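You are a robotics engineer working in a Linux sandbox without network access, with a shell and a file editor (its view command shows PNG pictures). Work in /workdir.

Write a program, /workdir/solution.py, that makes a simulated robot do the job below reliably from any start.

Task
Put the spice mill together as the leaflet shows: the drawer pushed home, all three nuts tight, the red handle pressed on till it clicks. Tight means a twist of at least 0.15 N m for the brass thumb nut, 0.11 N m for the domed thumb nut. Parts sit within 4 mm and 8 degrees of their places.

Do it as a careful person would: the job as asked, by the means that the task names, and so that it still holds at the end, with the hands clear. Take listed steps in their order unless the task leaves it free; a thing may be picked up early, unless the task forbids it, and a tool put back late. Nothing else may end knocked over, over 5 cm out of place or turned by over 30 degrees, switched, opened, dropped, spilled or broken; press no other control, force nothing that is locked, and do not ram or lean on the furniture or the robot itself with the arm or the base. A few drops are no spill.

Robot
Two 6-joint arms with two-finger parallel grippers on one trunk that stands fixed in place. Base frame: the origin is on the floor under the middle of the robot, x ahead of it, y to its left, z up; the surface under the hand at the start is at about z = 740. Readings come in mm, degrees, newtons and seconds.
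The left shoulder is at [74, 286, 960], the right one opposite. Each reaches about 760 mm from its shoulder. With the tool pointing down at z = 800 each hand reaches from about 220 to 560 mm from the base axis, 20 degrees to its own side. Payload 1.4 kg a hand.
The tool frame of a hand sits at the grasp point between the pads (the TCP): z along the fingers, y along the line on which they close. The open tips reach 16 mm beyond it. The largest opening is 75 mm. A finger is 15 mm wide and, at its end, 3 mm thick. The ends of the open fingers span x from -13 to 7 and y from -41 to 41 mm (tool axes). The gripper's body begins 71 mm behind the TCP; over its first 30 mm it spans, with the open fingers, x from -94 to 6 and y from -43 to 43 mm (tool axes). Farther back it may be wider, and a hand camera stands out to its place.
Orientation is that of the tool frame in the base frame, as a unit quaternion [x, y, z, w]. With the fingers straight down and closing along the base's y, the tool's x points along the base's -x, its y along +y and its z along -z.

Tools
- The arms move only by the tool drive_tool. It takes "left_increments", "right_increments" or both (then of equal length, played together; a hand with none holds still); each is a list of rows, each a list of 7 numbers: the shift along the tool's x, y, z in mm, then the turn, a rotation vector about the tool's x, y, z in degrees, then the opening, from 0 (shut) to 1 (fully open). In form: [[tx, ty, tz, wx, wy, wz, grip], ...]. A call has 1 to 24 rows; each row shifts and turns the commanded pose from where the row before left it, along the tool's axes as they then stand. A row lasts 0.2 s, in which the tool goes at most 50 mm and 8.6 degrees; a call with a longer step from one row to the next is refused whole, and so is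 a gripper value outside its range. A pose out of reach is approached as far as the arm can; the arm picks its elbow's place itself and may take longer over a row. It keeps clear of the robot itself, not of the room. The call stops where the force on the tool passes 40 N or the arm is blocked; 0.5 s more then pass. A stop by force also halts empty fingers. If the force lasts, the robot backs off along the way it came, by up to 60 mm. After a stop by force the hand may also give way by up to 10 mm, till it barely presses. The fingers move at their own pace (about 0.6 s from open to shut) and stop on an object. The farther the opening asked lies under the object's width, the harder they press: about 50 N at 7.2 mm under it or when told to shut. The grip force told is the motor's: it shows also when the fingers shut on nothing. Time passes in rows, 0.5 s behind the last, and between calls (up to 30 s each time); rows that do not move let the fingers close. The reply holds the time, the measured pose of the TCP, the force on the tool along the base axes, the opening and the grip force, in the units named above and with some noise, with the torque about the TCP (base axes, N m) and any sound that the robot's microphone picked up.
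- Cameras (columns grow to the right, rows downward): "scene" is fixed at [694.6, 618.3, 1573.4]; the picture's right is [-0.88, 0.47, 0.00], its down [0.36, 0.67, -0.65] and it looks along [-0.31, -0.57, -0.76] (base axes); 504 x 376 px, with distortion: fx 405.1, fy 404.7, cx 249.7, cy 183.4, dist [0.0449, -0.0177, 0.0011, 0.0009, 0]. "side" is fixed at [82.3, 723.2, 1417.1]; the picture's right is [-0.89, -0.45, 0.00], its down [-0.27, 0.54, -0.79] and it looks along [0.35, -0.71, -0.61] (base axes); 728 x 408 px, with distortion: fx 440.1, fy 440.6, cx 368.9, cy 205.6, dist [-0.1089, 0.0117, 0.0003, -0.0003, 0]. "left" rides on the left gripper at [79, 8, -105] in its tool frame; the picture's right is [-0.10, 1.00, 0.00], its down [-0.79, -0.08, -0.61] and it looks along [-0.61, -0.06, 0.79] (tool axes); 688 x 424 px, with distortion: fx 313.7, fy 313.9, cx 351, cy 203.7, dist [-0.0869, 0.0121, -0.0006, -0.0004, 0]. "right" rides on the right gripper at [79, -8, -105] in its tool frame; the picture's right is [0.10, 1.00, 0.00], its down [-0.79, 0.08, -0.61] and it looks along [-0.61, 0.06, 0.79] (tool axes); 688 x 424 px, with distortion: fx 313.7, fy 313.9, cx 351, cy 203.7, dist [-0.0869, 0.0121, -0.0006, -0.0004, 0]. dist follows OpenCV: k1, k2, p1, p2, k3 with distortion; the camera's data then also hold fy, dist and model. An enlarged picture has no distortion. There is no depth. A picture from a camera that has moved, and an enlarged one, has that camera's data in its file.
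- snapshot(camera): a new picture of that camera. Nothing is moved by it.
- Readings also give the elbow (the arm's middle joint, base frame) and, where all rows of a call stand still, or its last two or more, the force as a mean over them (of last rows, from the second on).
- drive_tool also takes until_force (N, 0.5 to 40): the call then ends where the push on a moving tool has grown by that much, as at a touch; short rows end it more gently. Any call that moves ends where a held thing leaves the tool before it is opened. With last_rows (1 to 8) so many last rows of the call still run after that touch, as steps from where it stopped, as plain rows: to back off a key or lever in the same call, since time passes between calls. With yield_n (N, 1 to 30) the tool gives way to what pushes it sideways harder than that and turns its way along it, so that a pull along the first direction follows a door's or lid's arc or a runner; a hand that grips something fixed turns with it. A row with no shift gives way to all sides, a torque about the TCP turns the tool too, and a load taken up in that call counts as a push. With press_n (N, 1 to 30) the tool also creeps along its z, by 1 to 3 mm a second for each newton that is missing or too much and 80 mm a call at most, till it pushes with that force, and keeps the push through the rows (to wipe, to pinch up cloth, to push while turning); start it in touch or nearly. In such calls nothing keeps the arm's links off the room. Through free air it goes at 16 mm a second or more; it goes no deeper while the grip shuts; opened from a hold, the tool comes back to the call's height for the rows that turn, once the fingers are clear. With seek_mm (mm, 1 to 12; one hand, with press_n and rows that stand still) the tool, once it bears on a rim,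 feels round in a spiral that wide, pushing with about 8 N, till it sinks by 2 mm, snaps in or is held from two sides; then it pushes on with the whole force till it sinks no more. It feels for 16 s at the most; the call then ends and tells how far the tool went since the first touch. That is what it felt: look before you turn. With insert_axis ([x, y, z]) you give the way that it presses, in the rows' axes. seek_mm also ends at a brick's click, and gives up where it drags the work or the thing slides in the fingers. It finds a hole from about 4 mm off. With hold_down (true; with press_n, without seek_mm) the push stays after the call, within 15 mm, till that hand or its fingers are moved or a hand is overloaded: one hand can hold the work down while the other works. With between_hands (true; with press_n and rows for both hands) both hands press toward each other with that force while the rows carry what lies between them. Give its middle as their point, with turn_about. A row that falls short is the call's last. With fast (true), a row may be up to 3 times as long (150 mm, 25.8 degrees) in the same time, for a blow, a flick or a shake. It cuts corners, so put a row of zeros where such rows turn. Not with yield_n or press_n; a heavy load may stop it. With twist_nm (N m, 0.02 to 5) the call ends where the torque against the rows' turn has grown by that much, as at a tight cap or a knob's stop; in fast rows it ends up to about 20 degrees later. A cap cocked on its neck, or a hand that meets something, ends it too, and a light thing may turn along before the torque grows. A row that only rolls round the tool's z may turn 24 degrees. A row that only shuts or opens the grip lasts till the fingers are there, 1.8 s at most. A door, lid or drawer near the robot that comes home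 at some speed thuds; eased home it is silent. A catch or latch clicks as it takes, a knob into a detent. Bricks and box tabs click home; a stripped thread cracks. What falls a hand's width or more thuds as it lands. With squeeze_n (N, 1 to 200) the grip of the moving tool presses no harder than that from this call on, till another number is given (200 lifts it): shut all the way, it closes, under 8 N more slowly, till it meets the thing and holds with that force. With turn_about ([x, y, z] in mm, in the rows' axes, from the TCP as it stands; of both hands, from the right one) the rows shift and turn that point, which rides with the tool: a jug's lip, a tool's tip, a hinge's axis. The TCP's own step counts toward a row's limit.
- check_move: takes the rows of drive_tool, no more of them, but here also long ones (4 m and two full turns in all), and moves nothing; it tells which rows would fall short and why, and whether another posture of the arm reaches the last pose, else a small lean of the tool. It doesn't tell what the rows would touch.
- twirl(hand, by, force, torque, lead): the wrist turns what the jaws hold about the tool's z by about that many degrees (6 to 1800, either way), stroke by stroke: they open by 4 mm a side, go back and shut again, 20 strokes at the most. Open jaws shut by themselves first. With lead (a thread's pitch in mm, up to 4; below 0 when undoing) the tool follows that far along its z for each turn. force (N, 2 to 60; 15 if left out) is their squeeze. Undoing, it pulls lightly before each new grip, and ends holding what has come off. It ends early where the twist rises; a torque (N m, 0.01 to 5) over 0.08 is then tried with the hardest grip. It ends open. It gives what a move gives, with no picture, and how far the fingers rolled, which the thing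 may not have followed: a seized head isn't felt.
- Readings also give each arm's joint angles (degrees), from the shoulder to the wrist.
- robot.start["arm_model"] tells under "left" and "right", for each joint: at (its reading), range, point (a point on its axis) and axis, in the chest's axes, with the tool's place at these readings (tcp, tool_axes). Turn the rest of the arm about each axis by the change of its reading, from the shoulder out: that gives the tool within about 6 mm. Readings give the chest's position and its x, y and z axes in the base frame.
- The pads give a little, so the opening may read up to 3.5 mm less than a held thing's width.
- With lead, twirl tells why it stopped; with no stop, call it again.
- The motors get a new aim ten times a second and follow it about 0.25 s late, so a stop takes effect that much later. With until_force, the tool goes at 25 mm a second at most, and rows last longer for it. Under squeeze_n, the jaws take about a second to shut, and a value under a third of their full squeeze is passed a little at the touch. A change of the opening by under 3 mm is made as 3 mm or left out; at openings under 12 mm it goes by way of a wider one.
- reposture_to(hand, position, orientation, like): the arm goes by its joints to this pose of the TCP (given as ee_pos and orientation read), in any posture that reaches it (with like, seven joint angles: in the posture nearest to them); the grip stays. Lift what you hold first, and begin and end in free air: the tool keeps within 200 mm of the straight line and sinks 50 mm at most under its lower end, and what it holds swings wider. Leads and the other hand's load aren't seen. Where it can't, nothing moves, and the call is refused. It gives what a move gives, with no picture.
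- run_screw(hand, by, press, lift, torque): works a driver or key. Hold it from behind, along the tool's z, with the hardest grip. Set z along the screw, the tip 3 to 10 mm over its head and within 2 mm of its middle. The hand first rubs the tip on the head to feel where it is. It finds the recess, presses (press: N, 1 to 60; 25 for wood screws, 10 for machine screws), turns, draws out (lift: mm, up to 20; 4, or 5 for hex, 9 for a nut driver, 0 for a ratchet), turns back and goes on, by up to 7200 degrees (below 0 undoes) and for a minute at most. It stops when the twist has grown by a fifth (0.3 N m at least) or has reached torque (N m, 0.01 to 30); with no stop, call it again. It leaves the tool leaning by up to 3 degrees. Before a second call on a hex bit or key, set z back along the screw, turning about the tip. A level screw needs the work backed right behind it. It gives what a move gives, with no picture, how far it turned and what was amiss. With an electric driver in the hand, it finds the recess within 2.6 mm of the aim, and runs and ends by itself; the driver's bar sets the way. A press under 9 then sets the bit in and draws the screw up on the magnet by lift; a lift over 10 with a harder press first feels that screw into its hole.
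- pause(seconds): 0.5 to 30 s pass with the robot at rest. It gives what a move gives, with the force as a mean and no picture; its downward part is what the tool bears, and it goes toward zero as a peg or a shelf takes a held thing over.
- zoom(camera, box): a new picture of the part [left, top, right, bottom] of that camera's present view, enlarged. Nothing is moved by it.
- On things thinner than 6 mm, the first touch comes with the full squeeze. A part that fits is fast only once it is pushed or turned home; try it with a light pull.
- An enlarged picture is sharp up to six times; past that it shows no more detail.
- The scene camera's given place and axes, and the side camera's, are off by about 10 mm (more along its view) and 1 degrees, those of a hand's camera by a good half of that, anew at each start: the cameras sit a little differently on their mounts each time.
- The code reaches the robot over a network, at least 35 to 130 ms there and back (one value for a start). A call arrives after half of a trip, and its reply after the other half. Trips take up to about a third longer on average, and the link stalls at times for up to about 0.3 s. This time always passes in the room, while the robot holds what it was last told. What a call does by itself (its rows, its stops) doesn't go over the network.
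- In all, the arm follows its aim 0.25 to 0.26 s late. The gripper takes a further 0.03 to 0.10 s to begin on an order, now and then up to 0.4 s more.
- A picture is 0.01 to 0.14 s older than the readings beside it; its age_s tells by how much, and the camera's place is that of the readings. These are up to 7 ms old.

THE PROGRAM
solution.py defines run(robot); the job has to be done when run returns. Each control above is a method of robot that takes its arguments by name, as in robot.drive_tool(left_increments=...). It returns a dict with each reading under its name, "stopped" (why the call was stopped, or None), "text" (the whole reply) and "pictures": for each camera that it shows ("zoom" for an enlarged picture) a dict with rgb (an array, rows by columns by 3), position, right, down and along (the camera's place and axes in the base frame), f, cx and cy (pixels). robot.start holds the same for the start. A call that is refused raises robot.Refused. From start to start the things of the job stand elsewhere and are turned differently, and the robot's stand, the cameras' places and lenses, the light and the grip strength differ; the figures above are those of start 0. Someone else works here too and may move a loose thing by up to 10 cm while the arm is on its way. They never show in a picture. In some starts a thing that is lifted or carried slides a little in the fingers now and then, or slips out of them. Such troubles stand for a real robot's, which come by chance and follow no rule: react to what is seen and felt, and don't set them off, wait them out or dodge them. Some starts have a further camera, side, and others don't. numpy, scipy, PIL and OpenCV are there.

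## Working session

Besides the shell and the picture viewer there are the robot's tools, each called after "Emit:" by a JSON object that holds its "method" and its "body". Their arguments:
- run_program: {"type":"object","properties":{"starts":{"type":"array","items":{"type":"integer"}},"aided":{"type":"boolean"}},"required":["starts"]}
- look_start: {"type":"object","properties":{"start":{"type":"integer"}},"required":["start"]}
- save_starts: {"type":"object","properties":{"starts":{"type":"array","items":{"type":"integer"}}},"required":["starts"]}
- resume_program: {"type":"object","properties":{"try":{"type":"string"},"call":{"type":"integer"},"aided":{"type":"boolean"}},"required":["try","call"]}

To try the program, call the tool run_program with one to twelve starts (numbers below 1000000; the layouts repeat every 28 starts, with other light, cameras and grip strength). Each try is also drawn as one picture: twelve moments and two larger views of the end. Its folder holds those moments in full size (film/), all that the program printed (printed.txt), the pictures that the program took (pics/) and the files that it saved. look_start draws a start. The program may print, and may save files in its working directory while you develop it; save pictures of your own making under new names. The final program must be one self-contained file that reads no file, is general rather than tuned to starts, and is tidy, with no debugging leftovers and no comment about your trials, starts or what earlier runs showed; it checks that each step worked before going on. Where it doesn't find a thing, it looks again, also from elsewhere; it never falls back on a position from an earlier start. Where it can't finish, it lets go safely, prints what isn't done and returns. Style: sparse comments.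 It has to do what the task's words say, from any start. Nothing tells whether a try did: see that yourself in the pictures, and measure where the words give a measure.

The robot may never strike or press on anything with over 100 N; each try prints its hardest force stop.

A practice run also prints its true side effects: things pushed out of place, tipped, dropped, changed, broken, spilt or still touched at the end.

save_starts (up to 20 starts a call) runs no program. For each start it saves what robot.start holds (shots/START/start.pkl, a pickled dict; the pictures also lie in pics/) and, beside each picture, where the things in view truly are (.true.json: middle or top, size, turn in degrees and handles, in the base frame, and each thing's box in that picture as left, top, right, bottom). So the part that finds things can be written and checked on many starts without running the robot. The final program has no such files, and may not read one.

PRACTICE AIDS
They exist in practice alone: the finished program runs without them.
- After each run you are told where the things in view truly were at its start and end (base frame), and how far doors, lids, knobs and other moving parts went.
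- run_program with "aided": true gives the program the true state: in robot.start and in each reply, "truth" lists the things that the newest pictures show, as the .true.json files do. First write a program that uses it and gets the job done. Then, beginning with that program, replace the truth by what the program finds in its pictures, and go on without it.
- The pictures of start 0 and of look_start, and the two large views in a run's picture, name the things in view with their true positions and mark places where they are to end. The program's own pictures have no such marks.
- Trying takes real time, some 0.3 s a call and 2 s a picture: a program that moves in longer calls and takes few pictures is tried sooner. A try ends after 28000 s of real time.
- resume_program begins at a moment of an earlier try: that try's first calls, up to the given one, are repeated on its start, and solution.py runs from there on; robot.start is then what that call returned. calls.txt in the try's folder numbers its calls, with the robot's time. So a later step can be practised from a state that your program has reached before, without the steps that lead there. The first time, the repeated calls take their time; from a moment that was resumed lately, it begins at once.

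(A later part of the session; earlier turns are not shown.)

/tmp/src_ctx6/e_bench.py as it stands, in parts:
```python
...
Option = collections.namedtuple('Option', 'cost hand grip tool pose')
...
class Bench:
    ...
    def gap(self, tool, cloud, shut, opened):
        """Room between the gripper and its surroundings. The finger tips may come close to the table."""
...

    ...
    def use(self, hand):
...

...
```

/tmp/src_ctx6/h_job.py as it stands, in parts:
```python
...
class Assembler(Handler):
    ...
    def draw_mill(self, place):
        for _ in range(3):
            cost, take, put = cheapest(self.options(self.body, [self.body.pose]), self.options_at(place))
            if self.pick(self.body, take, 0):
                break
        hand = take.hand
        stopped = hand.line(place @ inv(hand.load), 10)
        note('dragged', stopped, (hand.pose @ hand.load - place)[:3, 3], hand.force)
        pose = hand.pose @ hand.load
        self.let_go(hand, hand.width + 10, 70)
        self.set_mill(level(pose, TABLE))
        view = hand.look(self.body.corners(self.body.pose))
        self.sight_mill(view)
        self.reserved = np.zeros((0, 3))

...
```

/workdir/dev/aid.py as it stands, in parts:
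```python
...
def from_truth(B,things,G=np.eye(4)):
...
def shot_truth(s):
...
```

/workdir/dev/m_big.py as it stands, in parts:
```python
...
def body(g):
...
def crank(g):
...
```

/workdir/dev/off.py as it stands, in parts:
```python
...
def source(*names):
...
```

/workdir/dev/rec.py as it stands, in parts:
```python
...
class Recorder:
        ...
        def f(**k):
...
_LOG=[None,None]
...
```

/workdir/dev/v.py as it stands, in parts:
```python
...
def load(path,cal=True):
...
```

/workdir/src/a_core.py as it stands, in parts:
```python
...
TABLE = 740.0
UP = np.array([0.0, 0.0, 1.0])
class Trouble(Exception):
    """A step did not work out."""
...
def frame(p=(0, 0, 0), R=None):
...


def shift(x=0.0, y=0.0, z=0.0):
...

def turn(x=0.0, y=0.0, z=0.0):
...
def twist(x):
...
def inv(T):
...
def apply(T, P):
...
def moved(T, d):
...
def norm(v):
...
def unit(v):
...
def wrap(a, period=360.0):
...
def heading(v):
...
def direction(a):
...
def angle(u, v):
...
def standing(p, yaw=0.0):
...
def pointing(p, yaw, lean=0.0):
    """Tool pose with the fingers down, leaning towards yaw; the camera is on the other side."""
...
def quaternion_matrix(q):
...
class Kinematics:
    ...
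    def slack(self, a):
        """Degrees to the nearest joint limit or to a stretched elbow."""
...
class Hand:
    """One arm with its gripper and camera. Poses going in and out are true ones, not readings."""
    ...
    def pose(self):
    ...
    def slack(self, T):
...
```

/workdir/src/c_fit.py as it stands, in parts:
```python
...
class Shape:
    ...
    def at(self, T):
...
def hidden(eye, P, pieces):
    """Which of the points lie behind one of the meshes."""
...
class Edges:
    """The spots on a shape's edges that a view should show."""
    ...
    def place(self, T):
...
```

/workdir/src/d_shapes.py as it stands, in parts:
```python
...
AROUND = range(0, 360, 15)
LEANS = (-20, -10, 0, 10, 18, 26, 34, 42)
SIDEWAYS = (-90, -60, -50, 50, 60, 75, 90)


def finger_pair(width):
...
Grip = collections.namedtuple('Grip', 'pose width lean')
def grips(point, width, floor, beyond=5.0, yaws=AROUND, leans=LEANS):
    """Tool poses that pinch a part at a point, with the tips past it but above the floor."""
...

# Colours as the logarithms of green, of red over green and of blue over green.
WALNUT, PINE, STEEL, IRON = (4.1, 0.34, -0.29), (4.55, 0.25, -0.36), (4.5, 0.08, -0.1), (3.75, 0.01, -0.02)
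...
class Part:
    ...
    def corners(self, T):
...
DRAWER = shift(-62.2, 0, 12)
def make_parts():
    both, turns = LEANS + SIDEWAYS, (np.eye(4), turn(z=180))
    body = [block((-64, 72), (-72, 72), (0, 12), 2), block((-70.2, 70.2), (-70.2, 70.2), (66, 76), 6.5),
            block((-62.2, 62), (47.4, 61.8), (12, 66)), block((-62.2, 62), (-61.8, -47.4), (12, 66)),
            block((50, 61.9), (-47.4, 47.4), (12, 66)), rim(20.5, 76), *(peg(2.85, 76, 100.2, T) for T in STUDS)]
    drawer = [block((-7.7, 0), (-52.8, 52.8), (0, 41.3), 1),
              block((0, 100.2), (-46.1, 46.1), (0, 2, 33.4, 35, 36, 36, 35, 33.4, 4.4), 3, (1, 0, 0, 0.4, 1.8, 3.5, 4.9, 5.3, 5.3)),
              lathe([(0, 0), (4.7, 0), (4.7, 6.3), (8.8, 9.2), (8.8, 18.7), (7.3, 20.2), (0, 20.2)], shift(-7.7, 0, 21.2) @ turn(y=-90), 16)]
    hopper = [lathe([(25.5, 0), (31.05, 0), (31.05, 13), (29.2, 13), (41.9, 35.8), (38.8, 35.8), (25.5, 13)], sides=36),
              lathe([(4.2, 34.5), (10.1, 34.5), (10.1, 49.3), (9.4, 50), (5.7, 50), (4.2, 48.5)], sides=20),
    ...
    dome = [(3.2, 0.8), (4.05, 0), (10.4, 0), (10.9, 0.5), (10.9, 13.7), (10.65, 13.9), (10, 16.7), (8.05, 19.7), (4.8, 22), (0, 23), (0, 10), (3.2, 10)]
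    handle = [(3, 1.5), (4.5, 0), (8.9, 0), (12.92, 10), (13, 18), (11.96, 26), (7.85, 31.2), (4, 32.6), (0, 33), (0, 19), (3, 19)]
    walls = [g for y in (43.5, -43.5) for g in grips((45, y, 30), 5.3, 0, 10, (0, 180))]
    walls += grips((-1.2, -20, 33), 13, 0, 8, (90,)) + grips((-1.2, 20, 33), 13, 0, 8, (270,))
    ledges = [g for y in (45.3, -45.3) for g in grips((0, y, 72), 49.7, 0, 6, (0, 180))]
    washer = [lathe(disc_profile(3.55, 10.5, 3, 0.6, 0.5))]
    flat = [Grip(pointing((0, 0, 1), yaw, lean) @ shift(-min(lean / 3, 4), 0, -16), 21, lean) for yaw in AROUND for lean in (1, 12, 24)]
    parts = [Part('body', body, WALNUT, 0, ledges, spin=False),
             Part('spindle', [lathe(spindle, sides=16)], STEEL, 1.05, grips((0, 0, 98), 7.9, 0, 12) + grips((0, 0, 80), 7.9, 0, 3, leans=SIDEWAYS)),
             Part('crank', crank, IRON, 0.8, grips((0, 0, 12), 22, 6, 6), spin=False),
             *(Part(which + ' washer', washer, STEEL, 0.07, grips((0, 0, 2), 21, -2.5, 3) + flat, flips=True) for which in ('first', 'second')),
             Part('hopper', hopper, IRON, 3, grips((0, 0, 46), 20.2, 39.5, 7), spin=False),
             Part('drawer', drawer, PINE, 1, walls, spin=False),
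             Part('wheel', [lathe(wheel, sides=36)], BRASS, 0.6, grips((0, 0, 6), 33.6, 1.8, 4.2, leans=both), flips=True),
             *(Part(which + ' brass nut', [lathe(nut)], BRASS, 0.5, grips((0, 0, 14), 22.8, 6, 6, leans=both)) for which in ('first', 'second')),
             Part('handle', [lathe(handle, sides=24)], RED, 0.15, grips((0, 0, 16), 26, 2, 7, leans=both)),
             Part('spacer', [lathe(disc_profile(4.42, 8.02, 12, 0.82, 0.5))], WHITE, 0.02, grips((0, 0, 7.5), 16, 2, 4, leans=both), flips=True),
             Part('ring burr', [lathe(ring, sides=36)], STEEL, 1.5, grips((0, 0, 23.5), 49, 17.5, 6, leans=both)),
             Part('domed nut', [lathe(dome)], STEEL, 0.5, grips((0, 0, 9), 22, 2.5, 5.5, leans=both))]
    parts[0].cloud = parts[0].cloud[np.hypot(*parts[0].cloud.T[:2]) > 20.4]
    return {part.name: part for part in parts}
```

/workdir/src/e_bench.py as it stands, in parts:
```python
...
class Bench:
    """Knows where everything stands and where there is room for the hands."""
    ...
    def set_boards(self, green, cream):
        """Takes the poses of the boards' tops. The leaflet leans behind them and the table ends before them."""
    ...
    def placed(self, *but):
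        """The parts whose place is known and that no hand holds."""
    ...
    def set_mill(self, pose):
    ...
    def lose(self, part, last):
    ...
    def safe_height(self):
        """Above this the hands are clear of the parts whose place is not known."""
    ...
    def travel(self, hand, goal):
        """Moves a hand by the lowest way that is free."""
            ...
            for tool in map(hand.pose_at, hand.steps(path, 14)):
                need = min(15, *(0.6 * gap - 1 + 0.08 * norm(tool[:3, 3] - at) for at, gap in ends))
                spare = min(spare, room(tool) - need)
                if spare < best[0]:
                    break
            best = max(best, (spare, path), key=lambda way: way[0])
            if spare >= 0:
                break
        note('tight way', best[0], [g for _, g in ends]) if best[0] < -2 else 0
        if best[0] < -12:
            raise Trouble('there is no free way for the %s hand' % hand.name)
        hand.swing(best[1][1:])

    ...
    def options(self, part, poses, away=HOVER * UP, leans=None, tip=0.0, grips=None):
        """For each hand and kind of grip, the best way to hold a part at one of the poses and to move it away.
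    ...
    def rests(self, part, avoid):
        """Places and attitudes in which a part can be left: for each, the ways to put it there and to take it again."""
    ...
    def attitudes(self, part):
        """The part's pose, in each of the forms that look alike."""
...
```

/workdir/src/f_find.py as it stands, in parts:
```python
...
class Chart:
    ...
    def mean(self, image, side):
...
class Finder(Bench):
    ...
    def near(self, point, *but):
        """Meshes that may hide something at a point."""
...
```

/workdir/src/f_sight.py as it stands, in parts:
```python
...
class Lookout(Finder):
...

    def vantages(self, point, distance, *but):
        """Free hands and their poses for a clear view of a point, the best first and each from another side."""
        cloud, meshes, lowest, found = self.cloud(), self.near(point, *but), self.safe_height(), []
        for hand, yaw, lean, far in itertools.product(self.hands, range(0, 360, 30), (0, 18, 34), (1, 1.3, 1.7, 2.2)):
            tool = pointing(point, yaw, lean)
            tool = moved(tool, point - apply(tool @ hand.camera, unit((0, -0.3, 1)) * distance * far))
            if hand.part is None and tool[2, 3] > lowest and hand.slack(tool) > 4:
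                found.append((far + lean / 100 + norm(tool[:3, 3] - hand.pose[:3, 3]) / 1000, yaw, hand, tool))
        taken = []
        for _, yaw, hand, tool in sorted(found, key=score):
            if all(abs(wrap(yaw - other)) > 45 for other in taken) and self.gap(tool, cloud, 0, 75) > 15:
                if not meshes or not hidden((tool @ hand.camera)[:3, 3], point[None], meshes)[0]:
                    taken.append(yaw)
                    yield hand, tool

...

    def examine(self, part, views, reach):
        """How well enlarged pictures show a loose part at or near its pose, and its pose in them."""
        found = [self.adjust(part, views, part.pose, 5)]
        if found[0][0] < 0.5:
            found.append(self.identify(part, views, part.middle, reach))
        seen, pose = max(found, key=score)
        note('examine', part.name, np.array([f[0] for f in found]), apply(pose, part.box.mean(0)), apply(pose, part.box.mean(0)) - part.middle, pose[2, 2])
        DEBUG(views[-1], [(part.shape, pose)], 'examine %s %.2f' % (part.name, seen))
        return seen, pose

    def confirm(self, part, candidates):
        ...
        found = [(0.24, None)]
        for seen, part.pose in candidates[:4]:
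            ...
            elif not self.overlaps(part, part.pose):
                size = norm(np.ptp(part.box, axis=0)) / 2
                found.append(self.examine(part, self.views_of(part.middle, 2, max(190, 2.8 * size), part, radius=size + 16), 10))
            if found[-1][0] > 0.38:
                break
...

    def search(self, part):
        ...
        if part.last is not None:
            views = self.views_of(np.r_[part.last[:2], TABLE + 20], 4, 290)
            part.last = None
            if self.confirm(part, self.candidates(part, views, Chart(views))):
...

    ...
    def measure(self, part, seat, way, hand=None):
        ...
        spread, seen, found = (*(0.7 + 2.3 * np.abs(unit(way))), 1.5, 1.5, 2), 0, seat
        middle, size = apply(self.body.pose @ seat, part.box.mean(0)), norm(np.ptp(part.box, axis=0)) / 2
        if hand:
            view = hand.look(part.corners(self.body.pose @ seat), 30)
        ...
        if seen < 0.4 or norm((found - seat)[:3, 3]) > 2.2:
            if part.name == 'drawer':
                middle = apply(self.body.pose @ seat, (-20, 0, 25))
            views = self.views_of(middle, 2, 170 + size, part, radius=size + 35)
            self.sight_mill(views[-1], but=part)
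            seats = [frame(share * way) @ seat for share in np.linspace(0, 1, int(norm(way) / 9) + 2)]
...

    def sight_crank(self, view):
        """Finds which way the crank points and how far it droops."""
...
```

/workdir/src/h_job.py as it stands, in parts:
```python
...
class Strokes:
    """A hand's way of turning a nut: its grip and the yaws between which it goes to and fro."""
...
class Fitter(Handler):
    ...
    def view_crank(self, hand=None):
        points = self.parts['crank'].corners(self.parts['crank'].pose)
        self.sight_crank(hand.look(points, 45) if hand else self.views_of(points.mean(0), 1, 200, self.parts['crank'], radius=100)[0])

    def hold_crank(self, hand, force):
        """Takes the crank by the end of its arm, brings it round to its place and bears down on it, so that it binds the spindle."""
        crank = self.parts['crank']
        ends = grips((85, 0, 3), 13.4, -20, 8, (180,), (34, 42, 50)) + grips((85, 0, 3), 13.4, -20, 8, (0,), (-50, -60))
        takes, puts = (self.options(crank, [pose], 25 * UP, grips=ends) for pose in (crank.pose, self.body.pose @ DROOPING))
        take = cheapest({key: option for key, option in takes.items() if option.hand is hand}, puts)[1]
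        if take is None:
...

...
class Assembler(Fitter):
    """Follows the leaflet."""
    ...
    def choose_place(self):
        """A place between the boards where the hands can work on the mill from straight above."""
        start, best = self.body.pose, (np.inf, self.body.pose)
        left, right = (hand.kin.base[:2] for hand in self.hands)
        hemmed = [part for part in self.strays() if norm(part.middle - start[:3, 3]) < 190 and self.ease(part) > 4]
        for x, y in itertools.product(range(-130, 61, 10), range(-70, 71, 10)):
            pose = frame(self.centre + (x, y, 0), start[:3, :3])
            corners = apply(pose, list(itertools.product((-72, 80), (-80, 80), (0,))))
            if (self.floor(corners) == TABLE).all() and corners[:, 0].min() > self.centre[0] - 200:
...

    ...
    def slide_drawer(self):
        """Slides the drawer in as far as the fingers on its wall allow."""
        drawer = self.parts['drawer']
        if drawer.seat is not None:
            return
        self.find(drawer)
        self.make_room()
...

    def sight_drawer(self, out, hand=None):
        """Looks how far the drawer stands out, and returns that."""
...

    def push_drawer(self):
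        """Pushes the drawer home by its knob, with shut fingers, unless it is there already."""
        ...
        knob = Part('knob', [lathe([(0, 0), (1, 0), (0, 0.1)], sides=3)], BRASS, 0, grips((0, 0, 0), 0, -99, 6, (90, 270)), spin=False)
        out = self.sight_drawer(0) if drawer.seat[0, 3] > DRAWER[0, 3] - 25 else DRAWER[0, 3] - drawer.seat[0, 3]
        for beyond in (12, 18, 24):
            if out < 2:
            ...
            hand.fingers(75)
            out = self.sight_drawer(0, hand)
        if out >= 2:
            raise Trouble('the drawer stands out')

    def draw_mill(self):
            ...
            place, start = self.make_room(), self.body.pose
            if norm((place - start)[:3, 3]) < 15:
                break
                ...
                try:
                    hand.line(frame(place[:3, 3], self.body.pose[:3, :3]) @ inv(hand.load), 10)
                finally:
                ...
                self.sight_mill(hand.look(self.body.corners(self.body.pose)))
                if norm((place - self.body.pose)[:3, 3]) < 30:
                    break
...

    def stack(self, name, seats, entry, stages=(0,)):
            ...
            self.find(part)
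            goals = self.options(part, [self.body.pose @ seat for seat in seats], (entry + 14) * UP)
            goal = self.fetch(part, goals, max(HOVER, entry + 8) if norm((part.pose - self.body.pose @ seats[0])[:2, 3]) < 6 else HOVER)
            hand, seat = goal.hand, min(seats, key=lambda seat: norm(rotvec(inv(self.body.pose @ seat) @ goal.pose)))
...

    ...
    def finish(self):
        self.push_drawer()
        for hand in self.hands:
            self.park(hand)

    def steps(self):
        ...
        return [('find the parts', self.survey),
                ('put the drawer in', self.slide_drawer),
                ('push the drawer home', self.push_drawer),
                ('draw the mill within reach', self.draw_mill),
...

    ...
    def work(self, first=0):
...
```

```bash
cd /workdir; cat > dev/ed.py <<'E'
def sub(path, pairs):
    path='/workdir/src/'+path
    s=open(path).read()
    for a,b in pairs:
        assert s.count(a)==1,(path,a,s.count(a))
        s=s.replace(a,b)
    open(path,'w').write(s)
def swap(path, start, end, new):
    path='/workdir/src/'+path
    s=open(path).read()
    assert s.count(start)==1,(start,s.count(start))
    a=s.index(start);b=s.index(end,a+1) if end else len(s)
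    open(path,'w').write(s[:a]+new+s[b:])
E
cd dev; python3 - <<'E'
from ed import *
swap('f_sight.py','    def vantages(','    def examine(','''    def vantages(self, points, distance, *but):
        """Free hands and their poses for a clear view of some points, the best first and each from another side."""
        point, points = points.mean(0), points[::len(points) // 60 + 1]
        cloud, meshes, lowest, found = self.cloud(), self.near(point, *but), self.safe_height(), []
        for hand, yaw, lean, far in itertools.product(self.hands, range(0, 360, 30), (0, 18, 34), (1, 1.3, 1.7, 2.2)):
            tool = pointing(point, yaw, lean)
            tool = moved(tool, point - apply(tool @ hand.camera, unit((0, -0.3, 1)) * distance * far))
            if hand.part is None and tool[2, 3] > lowest and hand.slack(tool) > 4:
                shows = 1 - hidden((tool @ hand.camera)[:3, 3], points, meshes).mean() if meshes else 1
                found.append((far + lean / 100 + norm(tool[:3, 3] - hand.pose[:3, 3]) / 1000 - 1.5 * np.log(shows + 0.01), yaw, hand, tool))
        taken = []
        for _, yaw, hand, tool in sorted(found, key=score):
            if all(abs(wrap(yaw - other)) > 45 for other in taken) and self.gap(tool, cloud, 0, 75) > 15:
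                taken.append(yaw)
                yield hand, tool

    def views_of(self, points, count, distance, *but, pad=None):
        """Pictures of some points from several sides, enlarged round them if a margin is given."""
        views = []
        for hand, tool in list(itertools.islice(self.vantages(points, distance, *but), count)):
            self.use(hand)
            self.travel(hand, tool)
            views.append(hand.look(points, pad) if pad else hand.look())
        if not views:
            raise Trouble('a place is out of the cameras\\' sight')
        return views

''')
sub('f_sight.py',[
("""                size = norm(np.ptp(part.box, axis=0)) / 2
                found.append(self.examine(part, self.views_of(part.middle, 2, max(190, 2.8 * size), part, radius=size + 16), 10))
""","""                views = self.views_of(apply(part.pose, part.cloud), 2, 170 + part.radius, part, pad=18)
                found.append(self.examine(part, views, 10))
"""),
("""            views = self.views_of(np.r_[part.last[:2], TABLE + 20], 4, 290)
""","""            views = self.views_of(np.array([np.r_[part.last[:2], TABLE + 20] + 60 * direction(a) for a in AROUND]), 4, 290)
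"""),
("""        middle, size = apply(self.body.pose @ seat, part.box.mean(0)), norm(np.ptp(part.box, axis=0)) / 2
""",""),
("""            if part.name == 'drawer':
                middle = apply(self.body.pose @ seat, (-20, 0, 25))
            views = self.views_of(middle, 2, 170 + size, part, radius=size + 35)
""","""            views = self.views_of(apply(self.body.pose @ seat, part.cloud), 2, 180 + part.radius / 2, part, pad=40)
"""),
])
sub('h_job.py',[
("""        points = self.parts['crank'].corners(self.parts['crank'].pose)
        self.sight_crank(hand.look(points, 45) if hand else self.views_of(points.mean(0), 1, 200, self.parts['crank'], radius=100)[0])
""","""        crank = self.parts['crank']
        points = apply(crank.pose, crank.cloud)
        self.sight_crank(hand.look(points, 50) if hand else self.views_of(points, 1, 200, crank, pad=60)[0])
"""),
("""        if drawer.seat is not None:
            return
""",""),
("""            goals = self.options(part, [self.body.pose @ seat for seat in seats], (entry + 14) * UP)
""","""            goals = self.options(part, [self.body.pose @ shift(z=stages[-1]) @ seat for seat in seats], (entry + 14 - stages[-1]) * UP)
"""),
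("""        out = self.sight_drawer(0) if drawer.seat[0, 3] > DRAWER[0, 3] - 25 else DRAWER[0, 3] - drawer.seat[0, 3]
""","""        out = self.sight_drawer()
"""),
("""self.sight_drawer(0, hand)
        if out >= 2:
            raise Trouble('the drawer stands out')
""","""self.sight_drawer(hand)
        if out >= 2:
            raise Trouble('the drawer stands out')

    def fit_drawer(self):
        if self.parts['drawer'].seat is None:
            self.slide_drawer()
        self.push_drawer()
"""),
("""        self.push_drawer()
        for hand in self.hands:""","""        self.fit_drawer()
        for hand in self.hands:"""),
("""self.slide_drawer),
                ('push the drawer home', self.push_drawer),""","""self.fit_drawer),"""),
])
swap('h_job.py','    def sight_drawer(','    def push_drawer','''    def sight_drawer(self, hand=None):
        """Looks how far the drawer stands out, and returns that."""
        drawer = self.parts['drawer']
        out = self.measure(drawer, DRAWER, np.array([-45.0, 0, 0]), hand)
        if out == np.inf:
            drawer.seat = None
            self.lose(drawer, drawer.middle)
            raise Trouble('the drawer does not show in the mill')
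        drawer.seat = shift(-out) @ DRAWER
        self.set_mill(self.body.pose)
        return out

''')
E
cat > dbg.py <<'E'
import os as _os, traceback as _tb, sys as _sys
_N=[0]
def DEBUG(view,items,text):
    im=view.rgb.copy()
    for n,(shape,T) in enumerate(items):
        try: e=Edges(view,shape,T,[s.at(t) for m,(s,t) in enumerate(items) if m!=n],spacing=7,most=1000)
        except Exception: continue
        for u in e.uv: cv2.circle(im,tuple(int(v) for v in np.round(u*16)),14,[(0,255,0),(255,0,255),(0,255,255)][n%3],-1,cv2.LINE_AA,4)
    c=_LOG[1].calls if _LOG[1] else 0
    cv2.putText(im,'%d %s'%(c,text),(3,18),0,.7,(255,255,0),2,cv2.LINE_AA)
    _N[0]+=1;cv2.imwrite('d%04d_%03d.jpg'%(c,_N[0]),im[...,::-1])
def WHERE():
    return ' < '.join('%s:%d'%(f.name,f.lineno) for f in _tb.extract_tb(_sys.exc_info()[2])[::-1][:6])
def TELL(B,hand):
    if not _LOG[1] or not _LOG[1].truth: return
    p=B.parts['domed nut'];hand.look(p.corners(p.pose),90)
    T={t['name'][:6]:t for t in _LOG[1].truth}
    if 'domed ' in T and 'burr s' in T: note('rel',wrap(T['domed ']['yaw']-T['burr s']['yaw']),'spindle',T['burr s']['yaw'],[(t['yaw'],t['tilt']) for n,t in T.items() if n in ('iron c','wooden')])
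def dump(B,tag):
    S={'hands':[{k:(v.name if k=='part' and v else v._replace(hand=None,grip=tuple(v.grip))[:] if k=='taken' and v else v) for k,v in vars(h).items() if k not in('robot','reply','kin','lens')} for h in B.hands],
       'parts':{n:{k:v for k,v in vars(p).items() if k in('pose','seat','last')} for n,p in B.parts.items()},'boards':B.boards,'more':{k:getattr(B,k) for k in('reserved','clutter','tours','blocked')},'calls':_LOG[1].calls}
    _pk.dump(S,open('state_%s.pkl'%tag,'wb'));note('=== state',tag,'cpu %.0f'%_time.process_time())
def restore(B,path):
    S=_pk.load(open(path,'rb'))
    for h,v in zip(B.hands,S['hands']):
        vars(h).update(v);h.part=h.part and B.parts[h.part];h.taken=h.taken and Option(h.taken[0],h,Grip(*h.taken[2]),*h.taken[3:])
    for n,v in S['parts'].items(): vars(B.parts[n]).update(v)
    if S['boards']: B.set_boards(*S['boards'])
    vars(B).update(S['more']);_LOG[1].calls=S['calls']
def resumed(robot,run,tag):
    class S: start=_pk.load(open('/workdir/runs/%s/start.pkl'%run,'rb'));Refused=robot.Refused
    B=Assembler(S)
    for h in B.hands: h.robot,h.reply=robot,robot.start
    restore(B,f'/workdir/runs/{run}/state_{tag}.pkl');return B
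E
cat > full.py <<'E'
def run(robot):
    _pk.dump(dict(robot.start),open('start.pkl','wb'))
    robot=_LOG[1]=Recorder(robot)
    try: Assembler(robot).work()
    except Exception: note(_tb.format_exc());print('CRASH')
E
cat > dry.py <<'E'
# dry run on an ideal robot without pictures: checks planning only
from v import *
src=source()+open('rec.py').read()+open('aid.py').read()+open('dbg.py').read()
exec(compile(src,'all','exec'));open('/tmp/all.py','w').write(src)
def note(*a):
    if a[0] in SHOW or a[0]=='route' and not a[6]: print(' ',*[np.round(x,1) if isinstance(x,(np.ndarray,float,np.floating)) else x for x in a])
SHOW=os.environ.get('SHOW','tight way,TROUBLE,strokes,hold').split(',')
def DEBUG(*a): pass
def dump(*a): pass
class Ideal:
    class Refused(Exception): pass
    def __init__(s,st):
        s.start=st;s.r=dict(st,stopped=None,text='');s.T={n:frame(st[n+'_ee_pos'],quaternion_matrix(st[n+'_orientation'])) for n in('left','right')};s.t=0;s.pics=0;s.want={'left':0,'right':0}
    def drive_tool(s,**k):
        from scipy.spatial.transform import Rotation
        s.r=dict(s.r,heard='snap')
        for n in s.T:
            rows=k.get(n+'_increments')
            if not rows: continue
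            s.t+=.2*len(rows)+.6
            for r in rows:
                assert norm(r[:3])<=50 and norm(r[3:6])<=(25.8 if k.get('fast') else 8.6)
                s.T[n]=s.T[n]@twist(r[:6])
            s.r[n+'_ee_pos']=s.T[n][:3,3];s.r[n+'_orientation']=Rotation.from_matrix(s.T[n][:3,:3]).as_quat()
            s.r[n+'_grip_width']=rows[-1][6]*75 if rows[-1][6] else s.want[n];s.r[n+'_finger_force']=0 if rows[-1][6] else 50;s.r[n+'_ft_torque']=[0,0,.2]
        return s.r
_pinch=Hand.pinch
def pinch(self,w): R.want[self.name]=w-1;return _pinch(self,w)
Hand.pinch=pinch
def look(self,*a): R.pics+=1
Hand.look=look;Hand.give=lambda s,a:np.zeros(6)
for n in('inspect','sight_mill','sight_load','sight_crank'): setattr(Assembler,n,lambda *a,**k:1)
def measure(self,part,seat,way,hand=None):
    if not hand: self.views_of(apply(self.body.pose@seat,part.cloud),2,180+part.radius/2,part,pad=40)
    return (part.seat-seat)[:3,3]@unit(way) if part.name=='drawer' else 0
Assembler.measure=measure
_probe=Strokes.probe
def probe(s): _probe(s);s.n=getattr(s,'n',0)+s.span;return .3*(s.n>2200)
Strokes.probe=probe
if __name__=='__main__':
  for S in map(int,sys.argv[1:]):
    R=Ideal(pickle.load(open(f'/workdir/shots/{S}/start.pkl','rb')));t=time.time();print('start',S)
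    B=Assembler(R);from_truth(B,shot_truth(S))
    if any(p.pose is None for p in B.parts.values()): print('  missing',[p.name for p in B.parts.values() if p.pose is None]);continue
    B.work(1);print('  robot time %.0f, pictures %d, cpu %.0f'%(R.t,R.pics,time.time()-t),B.body.pose[:3,3],round(heading(B.body.pose[:3,0])))
E
export OMP_NUM_THREADS=1; (timeout 500 python3 dry.py 0 1 2 3 4 5 6 > /tmp/o1 2>&1 &  timeout 500 python3 dry.py 7 8 9 10 11 12 13 > /tmp/o2 2>&1; wait); cat /tmp/o1 /tmp/o2 | cut -c1-200 | head -150
```

```text
start 0
  route first brass nut right 0 0.5 0.6 False [ 374. -315.  750.] 1.0
  route handle right -50 1.6 1.4 False [ 465.5 -330.   763.1] 0.0
  route drawer right 0 0.8 0.8 False [ 329.  -128.8  740. ] 1.0
Traceback (most recent call last):
  File "/workdir/dev/dry.py", line 45, in <module>
    B.work(1);print('  robot time %.0f, pictures %d, cpu %.0f'%(R.t,R.pics,time.time()-t),B.body.pose[:3,3],round(heading(B.body.pose[:3,0])))
    ~~~~~~^^^
  File "all", line 2076, in work
  File "all", line 2065, in attempt
  File "all", line 1973, in fit_drawer
  File "all", line 1919, in slide_drawer
  File "all", line 1572, in line_up
AttributeError: 'NoneType' object has no attribute 'tool'
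start 7
  route second brass nut right 0 0.6 0.6 False [ 404.5 -333.   750. ] 1.0
  route domed nut right 26 0.9 0.9 False [ 479.5 -333.   750. ] 1.0
  route handle right -90 1.4 0.6 False [386.2  23.7 753.1] 0.0
Traceback (most recent call last):
  File "/workdir/dev/dry.py", line 45, in <module>
    B.work(1);print('  robot time %.0f, pictures %d, cpu %.0f'%(R.t,R.pics,time.time()-t),B.body.pose[:3,3],round(heading(B.body.pose[:3,0])))
    ~~~~~~^^^
  File "all", line 2076, in work
  File "all", line 2065, in attempt
  File "all", line 1973, in fit_drawer
  File "all", line 1919, in slide_drawer
  File "all", line 1572, in line_up
AttributeError: 'NoneType' object has no attribute 'tool'
```

```bash
cd /workdir/dev; sed -i 's/^def look(self,\*a): R.pics+=1/def look(self,*a): R.pics+=1;return type("V",(),{"tool":self.pose})/' dry.py; wc -l ../src/*; export OMP_NUM_THREADS=1; (timeout 550 python3 dry.py 0 1 2 3 4 5 6 > /tmp/o1 2>&1 &  timeout 550 python3 dry.py 7 8 9 10 11 12 13 > /tmp/o2 2>&1; wait); cat /tmp/o1 /tmp/o2 | grep -v '^Trouble' | uniq -c | cut -c6-200 | head -150
```

```text
   409 ../src/a_core.py
   108 ../src/b_calib.py
   173 ../src/c_fit.py
   150 ../src/d_shapes.py
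   228 ../src/e_bench.py
   205 ../src/f_find.py
   194 ../src/f_sight.py
   157 ../src/g_handle.py
   455 ../src/h_job.py
  2079 total
 1 start 0
 1   route first brass nut right 0 0.5 0.6 False [ 374. -315.  750.] 1.0
 1   route handle right -50 1.6 1.4 False [ 465.5 -330.   763.1] 0.0
 1   route drawer right 0 0.8 0.8 False [ 329.  -128.8  740. ] 1.0
 1   strokes right 0 164 140
 1   strokes right 0 64 160
 1   strokes right 0 144 220
 1   hold 34 1.4
 1   strokes left 42 -60 60
 1 The mill is put together.
 1   robot time 1020, pictures 51, cpu 75 [368.96 -89.38 740.  ] 0
 1 start 1
 1   route domed nut right 0 0.6 0.6 False [ 485. -332.  750.] 1.0
 1   route wheel right 10 0.6 0.6 False [380.  13. 740.] 1.0
 1   route drawer right 0 0.9 0.8 False [ 361.9 -180.7  740. ] 1.0
 1   strokes right 0 152 132
 1   strokes right 0 60 168
 1   strokes right 0 132 220
 1   hold 34 1.5
 1   strokes left 50 -36 60
 1 The mill is put together.
 1   robot time 1020, pictures 52, cpu 60 [ 420.25 -167.58  740.  ] -4
 1 start 2
 1   route first brass nut right 0 0.6 0.5 False [ 324. -355.  750.] 1.0
 1   route ring burr right 0 0.6 0.6 False [ 324. -265.  740.] 1.0
 1   strokes right 0 172 148
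 1   strokes right 0 64 160
 1   strokes right 0 148 220
 1   hold 34 1.4
 1   strokes left 42 -64 60
 1 The mill is put together.
 1   robot time 989, pictures 50, cpu 46 [318.83 -99.38 740.  ] 0
 1 start 3
 1   route first brass nut right 0 0.6 0.5 False [ 324.5 -461.5  750. ] 1.0
 1   route spacer right 10 0.6 0.6 False [ 399.5 -386.5  750. ] 1.0
 1   route ring burr left 10 0.7 0.6 False [429.5 273.5 750. ] 1.0
 1   tight way -2.8 [np.float64(25.0), np.float64(18.0)]
 1   strokes right 0 168 144
 1   strokes right 0 64 156
 1   strokes right 0 148 220
 1   hold 34 1.4
 1   strokes left 42 -64 60
 1 The mill is put together.
 1   robot time 1041, pictures 51, cpu 66 [349.3  -70.75 740.  ] 0
 1 start 4
 1   route first brass nut right 0 0.5 0.5 False [ 348.5 -218.5  750. ] 1.0
 1   route ring burr right 10 0.7 0.6 False [ 468.5 -398.5  750. ] 1.0
 1   route handle right -90 1.2 0.6 False [ 300.2 -440.2  763.1] 0.0
 1   strokes right 0 172 164
 1   strokes right 0 48 136
 1   strokes right 0 152 220
 1   hold 34 1.3
 1   strokes left 42 -60 60
 1 The mill is put together.
 1   robot time 1044, pictures 52, cpu 59 [338.22 -49.31 740.  ] -16
 1 start 5
 1   route ring burr right 0 0.6 0.6 False [ 281.5 -223.5  740. ] 1.0
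 1   route spacer right 18 0.7 0.7 False [ 401.5 -493.5  750. ] 1.0
 1   route drawer right 0 0.8 0.6 False [ 377.6 -358.5  750. ] 1.0
 1   tight way -3.2 [np.float64(25.0), np.float64(18.0)]
 1   strokes right 18 160 220
 1   strokes right 18 136 220
 1   strokes right 0 148 220
 1   hold 34 1.3
 1   strokes left 42 -64 60
 1 The mill is put together.
 1   robot time 1003, pictures 49, cpu 64 [351.31 -62.71 740.  ] -4
 1 start 6
 1   route domed nut right 10 0.7 0.6 False [ 414. -390.  750.] 1.0
 1   strokes left 18 16 164
 1   strokes right 0 92 196
 1   strokes right 0 132 220
 7   TROUBLE Trouble('the end of the crank is out of reach') hold_crank:1785 < tighten_dome:1805 < attempt:2065
 1 Not done: tighten the domed nut; put the handle on; press the handle home; check the drawer and clear the hands
 1   robot time 879, pictures 46, cpu 32 [ 348.84 -179.53  740.  ] 28
 1 start 7
 1   route second brass nut right 0 0.6 0.6 False [ 404.5 -333.   750. ] 1.0
 1   route domed nut right 26 0.9 0.9 False [ 479.5 -333.   750. ] 1.0
 1   route handle right -90 1.4 0.6 False [386.2  23.7 753.1] 0.0
 7   TROUBLE Trouble('no grip can move the first brass nut') route:1071 < fetch:1554 < stack:2006 < attempt:2065
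 1 Not done: put the first brass nut on; tighten the first brass nut; put the second brass nut on; tighten the second brass nut; put the spacer on; put the wheel on; put the crank on; put the dom
 1   robot time 293, pictures 19, cpu 40 [ 414.51 -157.31  740.  ] -1
 1 start 8
 1   route first brass nut right 0 0.6 0.6 False [ 322.  -252.5  750. ] 1.0
 1   route wheel right 0 0.6 0.5 False [ 322.  -357.5  750. ] 1.0
 1   route spacer right 0 0.7 0.6 False [ 352.  -297.5  750. ] 1.0
 1   tight way -2.8 [np.float64(25.0), np.float64(18.0)]
 1   strokes right 0 172 144
 1   strokes right 0 64 152
 1   strokes right 0 152 220
 1   hold 34 1.4
 1   strokes left 42 -64 60
 7   TROUBLE Trouble('no grip can move the handle') route:1071 < fetch:1554 < stack:2006 < put_on_handle:2030 < attempt:2065
 1 Not done: put the handle on; press the handle home; check the drawer and clear the hands
 1   robot time 984, pictures 52, cpu 81 [341.77 -56.74 740.  ] 1
 1 start 9
 1   route second brass nut right 10 0.6 0.6 False [ 404. -285.  750.] 1.0
 1   tight way -2.6 [np.float64(25.0), np.float64(18.0)]
 1   strokes right 18 156 220
 1   strokes right 18 132 220
 1   strokes right 0 144 220
 1   hold 34 1.4
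 1   strokes left 42 -60 60
 7   TROUBLE Trouble('no grip can move the handle') route:1071 < fetch:1554 < stack:2006 < put_on_handle:2030 < attempt:2065
 1 Not done: put the handle on; press the handle home; check the drawer and clear the hands
 1   robot time 924, pictures 48, cpu 60 [368.77 -89.23 740.  ] 0
 1 start 10
 1   route first brass nut right 0 0.5 0.6 False [ 349.5 -463.5  750. ] 1.0
 1   route second brass nut right 10 0.6 0.6 False [ 364.5 -418.5  750. ] 1.0
 1   tight way -2.0 [np.float64(25.0), np.float64(18.0)]
 1   strokes right 18 148 220
 1   strokes right 0 72 176
 7   TROUBLE Trouble('no grip can move the spacer') route:1071 < fetch:1554 < stack:2006 < attempt:2065
 1 Not done: put the spacer on; put the wheel on; put the crank on; put the domed nut on; run the domed nut down; tighten the domed nut; put the handle on; press the handle home; check the drawer
 1   robot time 612, pictures 29, cpu 40 [ 369.38 -157.87  740.  ] 7
 1 start 11
 1   route domed nut right 0 0.6 0.5 False [ 330.  -311.5  740. ] 1.0
 1   route ring burr right 10 0.6 0.6 False [ 390.  -401.5  750. ] 1.0
 1   route second brass nut right 10 0.9 0.6 False [ 405.  -311.5  740. ] 1.0
 1   tight way -2.3 [np.float64(25.0), np.float64(18.0)]
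 1   strokes right 18 152 220
 1   strokes right 0 56 160
 1   strokes right 0 136 220
 1   hold 34 1.4
 1   strokes left 42 -52 60
 1 The mill is put together.
 1   robot time 997, pictures 50, cpu 53 [ 369.91 -135.79  740.  ] -6
 1 start 12
 1   route first brass nut right 0 0.7 0.5 False [ 314.5 -217.5  750. ] 1.0
 1   route spacer right 0 0.6 0.6 False [ 374.5 -217.5  750. ] 1.0
 1   tight way -3.8 [np.float64(25.0), np.float64(-12.038837344142195)]
 1   strokes right 0 172 140
 1   strokes right 18 140 220
 1   strokes right 0 152 220
 1   hold 34 1.4
 1   strokes left 42 -56 60
 1 The mill is put together.
 1   robot time 1007, pictures 49, cpu 55 [339.28 -58.3  740.  ] 7
 1 start 13
 1   route wheel right 0 0.6 0.6 False [ 372.5 -565.   750. ] 1.0
 1   route second brass nut right 0 0.7 0.6 False [ 372.5 -505.   750. ] 1.0
 1   route drawer right 0 0.9 0.7 False [ 296.2 -126.9  740. ] 1.0
 1   strokes right 0 164 152
 1   strokes right 0 52 152
 1   strokes right 0 144 220
 1   hold 34 1.3
 1   strokes left 42 -56 60
 1 The mill is put together.
 1   robot time 1032, pictures 51, cpu 54 [377.36 -99.18 740.  ] -11
```

```bash
cd /workdir/dev; cat > t6.py <<'E'
from dry import *
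import dry
dry.SHOW[:]=[]
_route=Bench.route
def route(self,part,goals):
    try: return _route(self,part,goals)
    except Trouble:
        here=self.options(part,self.attitudes(part))
        print('FAIL',part.name,part.middle,part.pose[:3,2],'here',{k:round(o.cost,1) for k,o in here.items()},'goals',goals and list(goals))
        print('  centre',self.centre,'mill',self.body.pose[:3,3],'boards',[b[:3,3] for b in self.boards],[(p.name,p.middle) for p in self.placed(part) if p.seat is None and norm(p.middle-part.middle)<130])
        for puts,takes in self.rests(part,[])[:12]: print('   rest',list(puts),list(takes)==list(puts))
        raise SystemExit
Bench.route=route
S=int(sys.argv[1]);R=dry.R=Ideal(pickle.load(open(f'/workdir/shots/{S}/start.pkl','rb')));B=Assembler(R);from_truth(B,shot_truth(S));B.work(1)
E
export OMP_NUM_THREADS=1; for a in "7 8" "9 10"; do (for s in $a; do python3 t6.py $s > /tmp/t$s 2>&1; done) & done; wait; cat /tmp/t7 /tmp/t8 /tmp/t9 /tmp/t10 | grep -v route | cut -c1-400
```

```text
FAIL first brass nut [659.  -8. 750.] [0. 0. 1.] here {} goals [('right', 10), ('right', 0), ('right', 18), ('left', 18), ('right', 26), ('right', -10), ('left', 26), ('right', -20), ('left', 34), ('right', 34), ('left', -10), ('left', -20), ('left', 0), ('left', 42), ('right', 42), ('left', 50), ('right', 50), ('right', -50), ('left', -50), ('left', 60), ('right', 60), ('right', -60), ('left', -6
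  centre [ 534.5 -108.   740. ] mill [ 414.51 -157.31  740.  ] boards [array([ 527., -395.,  750.]), array([542., 179., 750.])] []
   rest [('right', 10), ('right', 0), ('right', 18), ('right', -10), ('right', 26), ('right', -20), ('right', 34), ('right', 42), ('right', 50)] True
   rest [('right', 18), ('left', 18), ('left', 26), ('right', 26), ('right', 10), ('right', -10), ('right', 0), ('left', 34), ('right', 34), ('left', -10), ('left', 0), ('right', -20), ('left', -20), ('left', 42), ('left', 10), ('right', 42)] True
   rest [('right', 0), ('right', 10), ('right', -10), ('left', 0), ('left', 26), ('left', -10), ('right', -20), ('left', 34), ('left', -20), ('left', 10), ('right', 34), ('left', 42), ('right', 42)] True
   rest [('left', 10), ('left', 0), ('left', 18), ('right', 18), ('left', 26), ('right', 26), ('left', -10), ('left', -20), ('right', 34), ('left', 34), ('right', -10), ('right', -20), ('right', 42), ('left', 42), ('right', 50), ('left', 50), ('right', 0)] True
   rest [('right', 0), ('right', 10), ('right', 18), ('right', -10), ('right', 26), ('right', -20), ('right', 34), ('right', 42), ('right', 50)] True
   rest [('right', 18), ('right', 26), ('right', -10), ('right', 0), ('right', 34), ('right', -20), ('right', 42), ('right', 10)] True
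FAIL handle [ 428. -188.  753.] [-0.99  0.16  0.  ] here {} goals [('right', 10), ('right', 0), ('right', 18), ('right', 26), ('right', -10), ('right', -20), ('left', 34), ('right', 34), ('left', 26), ('left', 42), ('right', 42), ('left', 50), ('right', 50), ('right', -50), ('left', -20), ('left', 60), ('right', -60), ('right', 60), ('left', -50), ('left', 75), ('right', 75), ('left', -60), ('left
  centre [392.  -57.5 740. ] mill [341.77 -56.74 740.  ] boards [array([ 389., -355.,  750.]), array([395., 240., 750.])] []
   rest [('right', 50), ('left', 50), ('left', -50), ('right', -50), ('right', 60), ('left', -60), ('right', -60), ('left', 60), ('right', 10), ('right', 0), ('left', 0), ('right', 18), ('left', 10), ('left', -10), ('left', 18), ('right', -10), ('right', 26), ('left', -20), ('right', -20), ('left', 26), ('right', 34), ('left', 34), ('right', 42), ('left', 42)] False
   rest [('left', 90), ('right', 90), ('left', 75), ('right', 75), ('right', -90), ('left', -90)] True
   rest [('right', 90), ('left', -90), ('left', 90), ('left', 75), ('left', 60), ('left', -60), ('right', 75), ('left', -50)] True
   rest [('left', -60), ('left', -50), ('right', 90), ('left', -90)] True
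   rest [('right', 90)] True
   rest [('left', -90), ('right', -90), ('right', -60), ('right', 75), ('left', -60), ('right', 90), ('right', 60), ('left', 60), ('right', -50), ('left', -50), ('left', 75), ('right', 50), ('left', 50), ('left', 90)] True
   rest [('right', -90), ('left', 90), ('left', 75), ('left', -90), ('right', -60), ('left', 60), ('right', -50), ('left', 50), ('left', -60)] True
   rest [('right', -60), ('right', -90), ('left', 90)] True
   rest [('right', -90)] True
   rest [('right', -50), ('right', 50), ('left', 50), ('left', 60), ('right', -60), ('right', 60), ('right', 0), ('right', 10), ('right', -10), ('right', 18), ('right', -20), ('right', 26), ('left', 34), ('right', 34), ('left', 42), ('right', 42)] False
   rest [('right', 90), ('right', 75), ('right', 60), ('right', 50)] True
   rest [('right', 90)] True
FAIL handle [ 622. -334.  763.] [0.86 0.52 0.  ] here {} goals [('right', 10), ('right', 0), ('right', 18), ('right', 26), ('right', -10), ('right', -20), ('right', 34), ('left', 42), ('right', 42), ('left', 34), ('left', 50), ('right', 50), ('right', -50), ('left', 60), ('right', 60), ('right', -60), ('left', 75), ('right', 75), ('left', -50), ('left', 90), ('right', 90)]
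  centre [489. -60. 740.] mill [368.77 -89.23 740.  ] boards [array([ 489., -355.,  750.]), array([489., 235., 750.])] []
   rest [('right', 50), ('right', -50), ('right', 60), ('right', -60), ('right', 0), ('right', 10), ('right', -10), ('right', 18), ('right', -20), ('right', 26), ('right', 34), ('right', 42), ('left', 50)] False
   rest [('right', 90), ('right', 75), ('right', 60)] True
   rest [('right', 90)] True
   rest [('right', 90)] True
   rest [('right', -90)] True
   rest [('right', -90), ('right', -60), ('right', -50)] True
   rest [('right', -90), ('right', -60), ('right', -50)] True
   rest [('right', -90), ('right', 75), ('right', 60), ('right', -60), ('right', 50), ('right', -50)] True
   rest [('right', 90), ('right', 75), ('right', 60), ('right', 50)] True
   rest [('right', 50), ('left', 50), ('left', -50), ('right', -50), ('right', 60), ('left', 60), ('left', -60), ('right', -60), ('left', 10), ('left', 0), ('right', 10), ('right', 0), ('left', 18), ('right', 18), ('left', -10), ('right', 26), ('left', 26), ('right', -10), ('left', -20), ('right', -20), ('right', 34), ('left', 34), ('right', 42), ('left', 42)] False
   rest [('left', 90), ('right', 90)] True
   rest [('right', 90), ('left', 90), ('left', 75), ('left', 60), ('left', -60), ('left', -50), ('left', -90)] True
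FAIL spacer [ 647. -443.  746.] [ 0.24 -0.97  0.  ] here {} goals [('right', 10), ('right', 18), ('right', 0), ('right', 26), ('right', -10), ('right', 34), ('right', -20), ('left', 34), ('left', 42), ('right', 42), ('left', 50), ('right', 50), ('right', -50), ('left', 60), ('left', -50), ('right', 60), ('right', -60), ('left', -60), ('left', 75), ('right', 75), ('left', 90)]
  centre [ 479.5 -208.5  740. ] mill [ 369.38 -157.87  740.  ] boards [array([ 470., -502.,  750.]), array([489.,  85., 750.])] []
   rest [('left', 50), ('right', 50), ('right', -50), ('left', -50), ('left', 60), ('right', 60), ('right', -60), ('left', -60), ('left', 10), ('right', 0), ('left', 0), ('right', 10), ('left', 18), ('right', 18), ('left', 26), ('right', -10), ('left', -10), ('right', 26), ('right', -20), ('left', -20), ('left', 34), ('right', 34), ('left', 42), ('right', 42)] False
   rest [('right', 90), ('left', 90), ('right', 75), ('left', 75)] True
   rest [('right', 90), ('left', -90), ('left', 90), ('left', 75), ('left', 60), ('left', -60), ('left', 50), ('left', -50)] True
   rest [('right', 90), ('left', -60), ('right', 75), ('left', -50), ('left', -90)] True
   rest [('left', -90), ('right', -90), ('right', 90), ('right', 75), ('left', -60), ('right', 60), ('left', -50), ('right', -60), ('right', 50), ('right', -50)] True
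   rest [('right', -90), ('left', -90), ('right', -60), ('left', -60), ('right', -50), ('left', -50)] True
   rest [('right', -90), ('left', -90), ('left', 90)] True
   rest [('right', -90)] True
   rest [('left', 90), ('right', 90), ('right', -90)] True
   rest [('right', 50), ('right', 60), ('right', -50), ('right', 0), ('right', 10), ('right', 18), ('right', -10), ('right', 26), ('right', -20), ('right', 34), ('right', 42)] False
   rest [('right', 90), ('right', 75)] True
   rest [('right', 90), ('right', 75)] True
```

```bash
cd /workdir/dev; python3 - <<'E'
from ed import *
sub('d_shapes.py',[
("""SIDEWAYS = (-90, -60, -50, 50, 60, 75, 90)
""","""SIDEWAYS = (-90, -60, -50, 50, 60, 75, 90)
UNDER = (-135, -120, -105, -75, 105, 120, 135)
"""),
("""# Colours as the""","""def round_grips(height, width, floor, beyond, length):
    \"\"\"Grips across a round part from all sides, and from end to end, for when it lies.\"\"\"
    ends = [Grip(shift(z=length / 2) @ turn(z=yaw) @ turn(x=side * 90) @ shift(z=min(beyond, width / 5) - 16), length, side * 180)
            for yaw in AROUND for side in (1, -1)]
    return grips((0, 0, height), width, floor, beyond, leans=LEANS + (50, -50) + SIDEWAYS + UNDER) + ends


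# Colours as the""".replace("LEANS + (50, -50) + SIDEWAYS","LEANS + SIDEWAYS")),
("    both, turns = LEANS + SIDEWAYS, (np.eye(4), turn(z=180))","    turns = (np.eye(4), turn(z=180))"),
("grips((0, 0, 80), 7.9, 0, 3, leans=SIDEWAYS)","grips((0, 0, 80), 7.9, 0, 3, leans=SIDEWAYS + UNDER)"),
("grips((0, 0, 6), 33.6, 1.8, 4.2, leans=both)","round_grips(6, 33.6, 1.8, 4.2, 9)"),
("grips((0, 0, 14), 22.8, 6, 6, leans=both)","round_grips(14, 22.8, 6, 6, 20)"),
("grips((0, 0, 16), 26, 2, 7, leans=both)","round_grips(16, 26, 2, 7, 33)"),
("grips((0, 0, 7.5), 16, 2, 4, leans=both)","round_grips(7.5, 16, 2, 4, 12)"),
("grips((0, 0, 23.5), 49, 17.5, 6, leans=both)","round_grips(23.5, 49, 17.5, 6, 28)"),
("grips((0, 0, 9), 22, 2.5, 5.5, leans=both)","round_grips(9, 22, 2.5, 5.5, 23)"),
])
sub('h_job.py',[
("""            pose = frame(self.centre + (x, y, 0), start[:3, :3])
""","""            pose = standing(self.centre + (x, y, 0), yaw - np.clip(yaw, -22, 22))
"""),
("""        start, best = self.body.pose, (np.inf, self.body.pose)
""","""        start, best, yaw = self.body.pose, (np.inf, self.body.pose), heading(self.body.pose[:3, 0])
"""),
("""            if norm((place - start)[:3, 3]) < 15:""","""            if norm((place - start)[:3, 3]) < 15 and angle(place[:3, 0], start[:3, 0]) < 8:"""),
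("""frame(place[:3, 3], self.body.pose[:3, :3]) @ inv(hand.load), 10)""","""place @ inv(hand.load), 10)"""),
("""                if norm((place - self.body.pose)[:3, 3]) < 30:""","""                if norm((place - self.body.pose)[:3, 3]) < 30 and angle(place[:3, 0], self.body.pose[:3, 0]) < 12:"""),
])
sub('e_bench.py',[("[g for _, g in ends])","np.array([g for _, g in ends]), ' < '.join(f.name for f in _tb.extract_stack()[-2:-5:-1]))")])
E
cat > t7.py <<'E'
from dry import *
S=7;R=Ideal(pickle.load(open(f'/workdir/shots/{S}/start.pkl','rb')));B=Assembler(R);from_truth(B,shot_truth(S))
p=min(B.placed(),key=lambda p:norm(p.middle-(659,-8,750)));print(p.name,p.middle,B.body.pose[:3,3]);B.set_mill(standing((414,-157,740)));cloud=B.cloud(p)
for g in p.grips:
    t=p.pose@g.pose
    for h in B.hands:
        a,b=h.slack(t),h.slack(moved(t,42*UP))
        if min(a,b)>-3 and abs(g.lean)<95: print(h.name,g.lean,round(heading(t[:3,1])-90),round(a),round(b),np.array([B.gap(moved(t,s*42*UP),cloud,g.width,g.width+12) for s in (0,.5,1)]))
E
export OMP_NUM_THREADS=1; python3 t7.py | head -40
```

```text
first brass nut [659.  -8. 750.] [ 595.   -132.98  740.  ]
left 50 -49 10 9 [-8.66 -8.66 -8.06]
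left 60 -49 29 30 [-33.33 -12.33  -8.66]
left 75 -49 41 44 [-68.83 -47.83 -26.83]
left 90 -49 23 25 [-99. -78. -57.]
left 50 -34 18 18 [-8.09  8.74  8.74]
left 60 -34 35 36 [-33.33 -12.33   8.67]
left 75 -34 43 47 [-68.83 -47.83 -26.83]
left 90 -34 19 22 [-99. -78. -57.]
left 50 -19 18 17 [-8.09 12.5  22.09]
left 60 -19 35 36 [-33.33 -12.33   8.67]
right 60 -19 1 2 [-33.33 -12.33   8.67]
left 75 -19 43 47 [-68.83 -47.83 -26.83]
right 75 -19 21 25 [-68.83 -47.83 -26.83]
left 90 -19 19 22 [-99. -78. -57.]
right 90 -19 19 27 [-99. -78. -57.]
left 50 -4 8 7 [ 1.49 11.45 25.  ]
right 50 -4 7 5 [ 1.49 11.45 25.  ]
left 60 -4 28 29 [-23.33  -2.33   9.06]
right 60 -4 27 27 [-23.33  -2.33   9.06]
left 75 -4 40 43 [-58.83 -37.83 -16.83]
right 75 -4 39 42 [-58.83 -37.83 -16.83]
left 90 -4 24 26 [-89. -68. -47.]
right 90 -4 25 27 [-89. -68. -47.]
right 50 11 20 20 [ 1.91 16.2  17.43]
left 60 11 10 11 [-23.33  -2.33  18.67]
right 60 11 36 37 [-23.33  -2.33  18.67]
left 75 11 27 30 [-58.83 -37.83 -16.83]
right 75 11 44 48 [-58.83 -37.83 -16.83]
left 90 11 25 32 [-89. -68. -47.]
right 90 11 19 22 [-89. -68. -47.]
right 50 26 24 23 [ 1.91 17.1  13.55]
right 60 26 39 40 [-23.33  -2.33  18.67]
right 75 26 41 45 [-58.83 -37.83 -16.83]
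right 90 26 17 20 [-89. -68. -47.]
right 50 41 20 20 [ 1.91 20.57 17.46]
right 60 41 36 37 [-23.33  -2.33  18.67]
right 75 41 44 48 [-58.83 -37.83 -16.83]
right 90 41 19 22 [-89. -68. -47.]
right 50 56 7 5 [ 1.91 22.91 25.  ]
```

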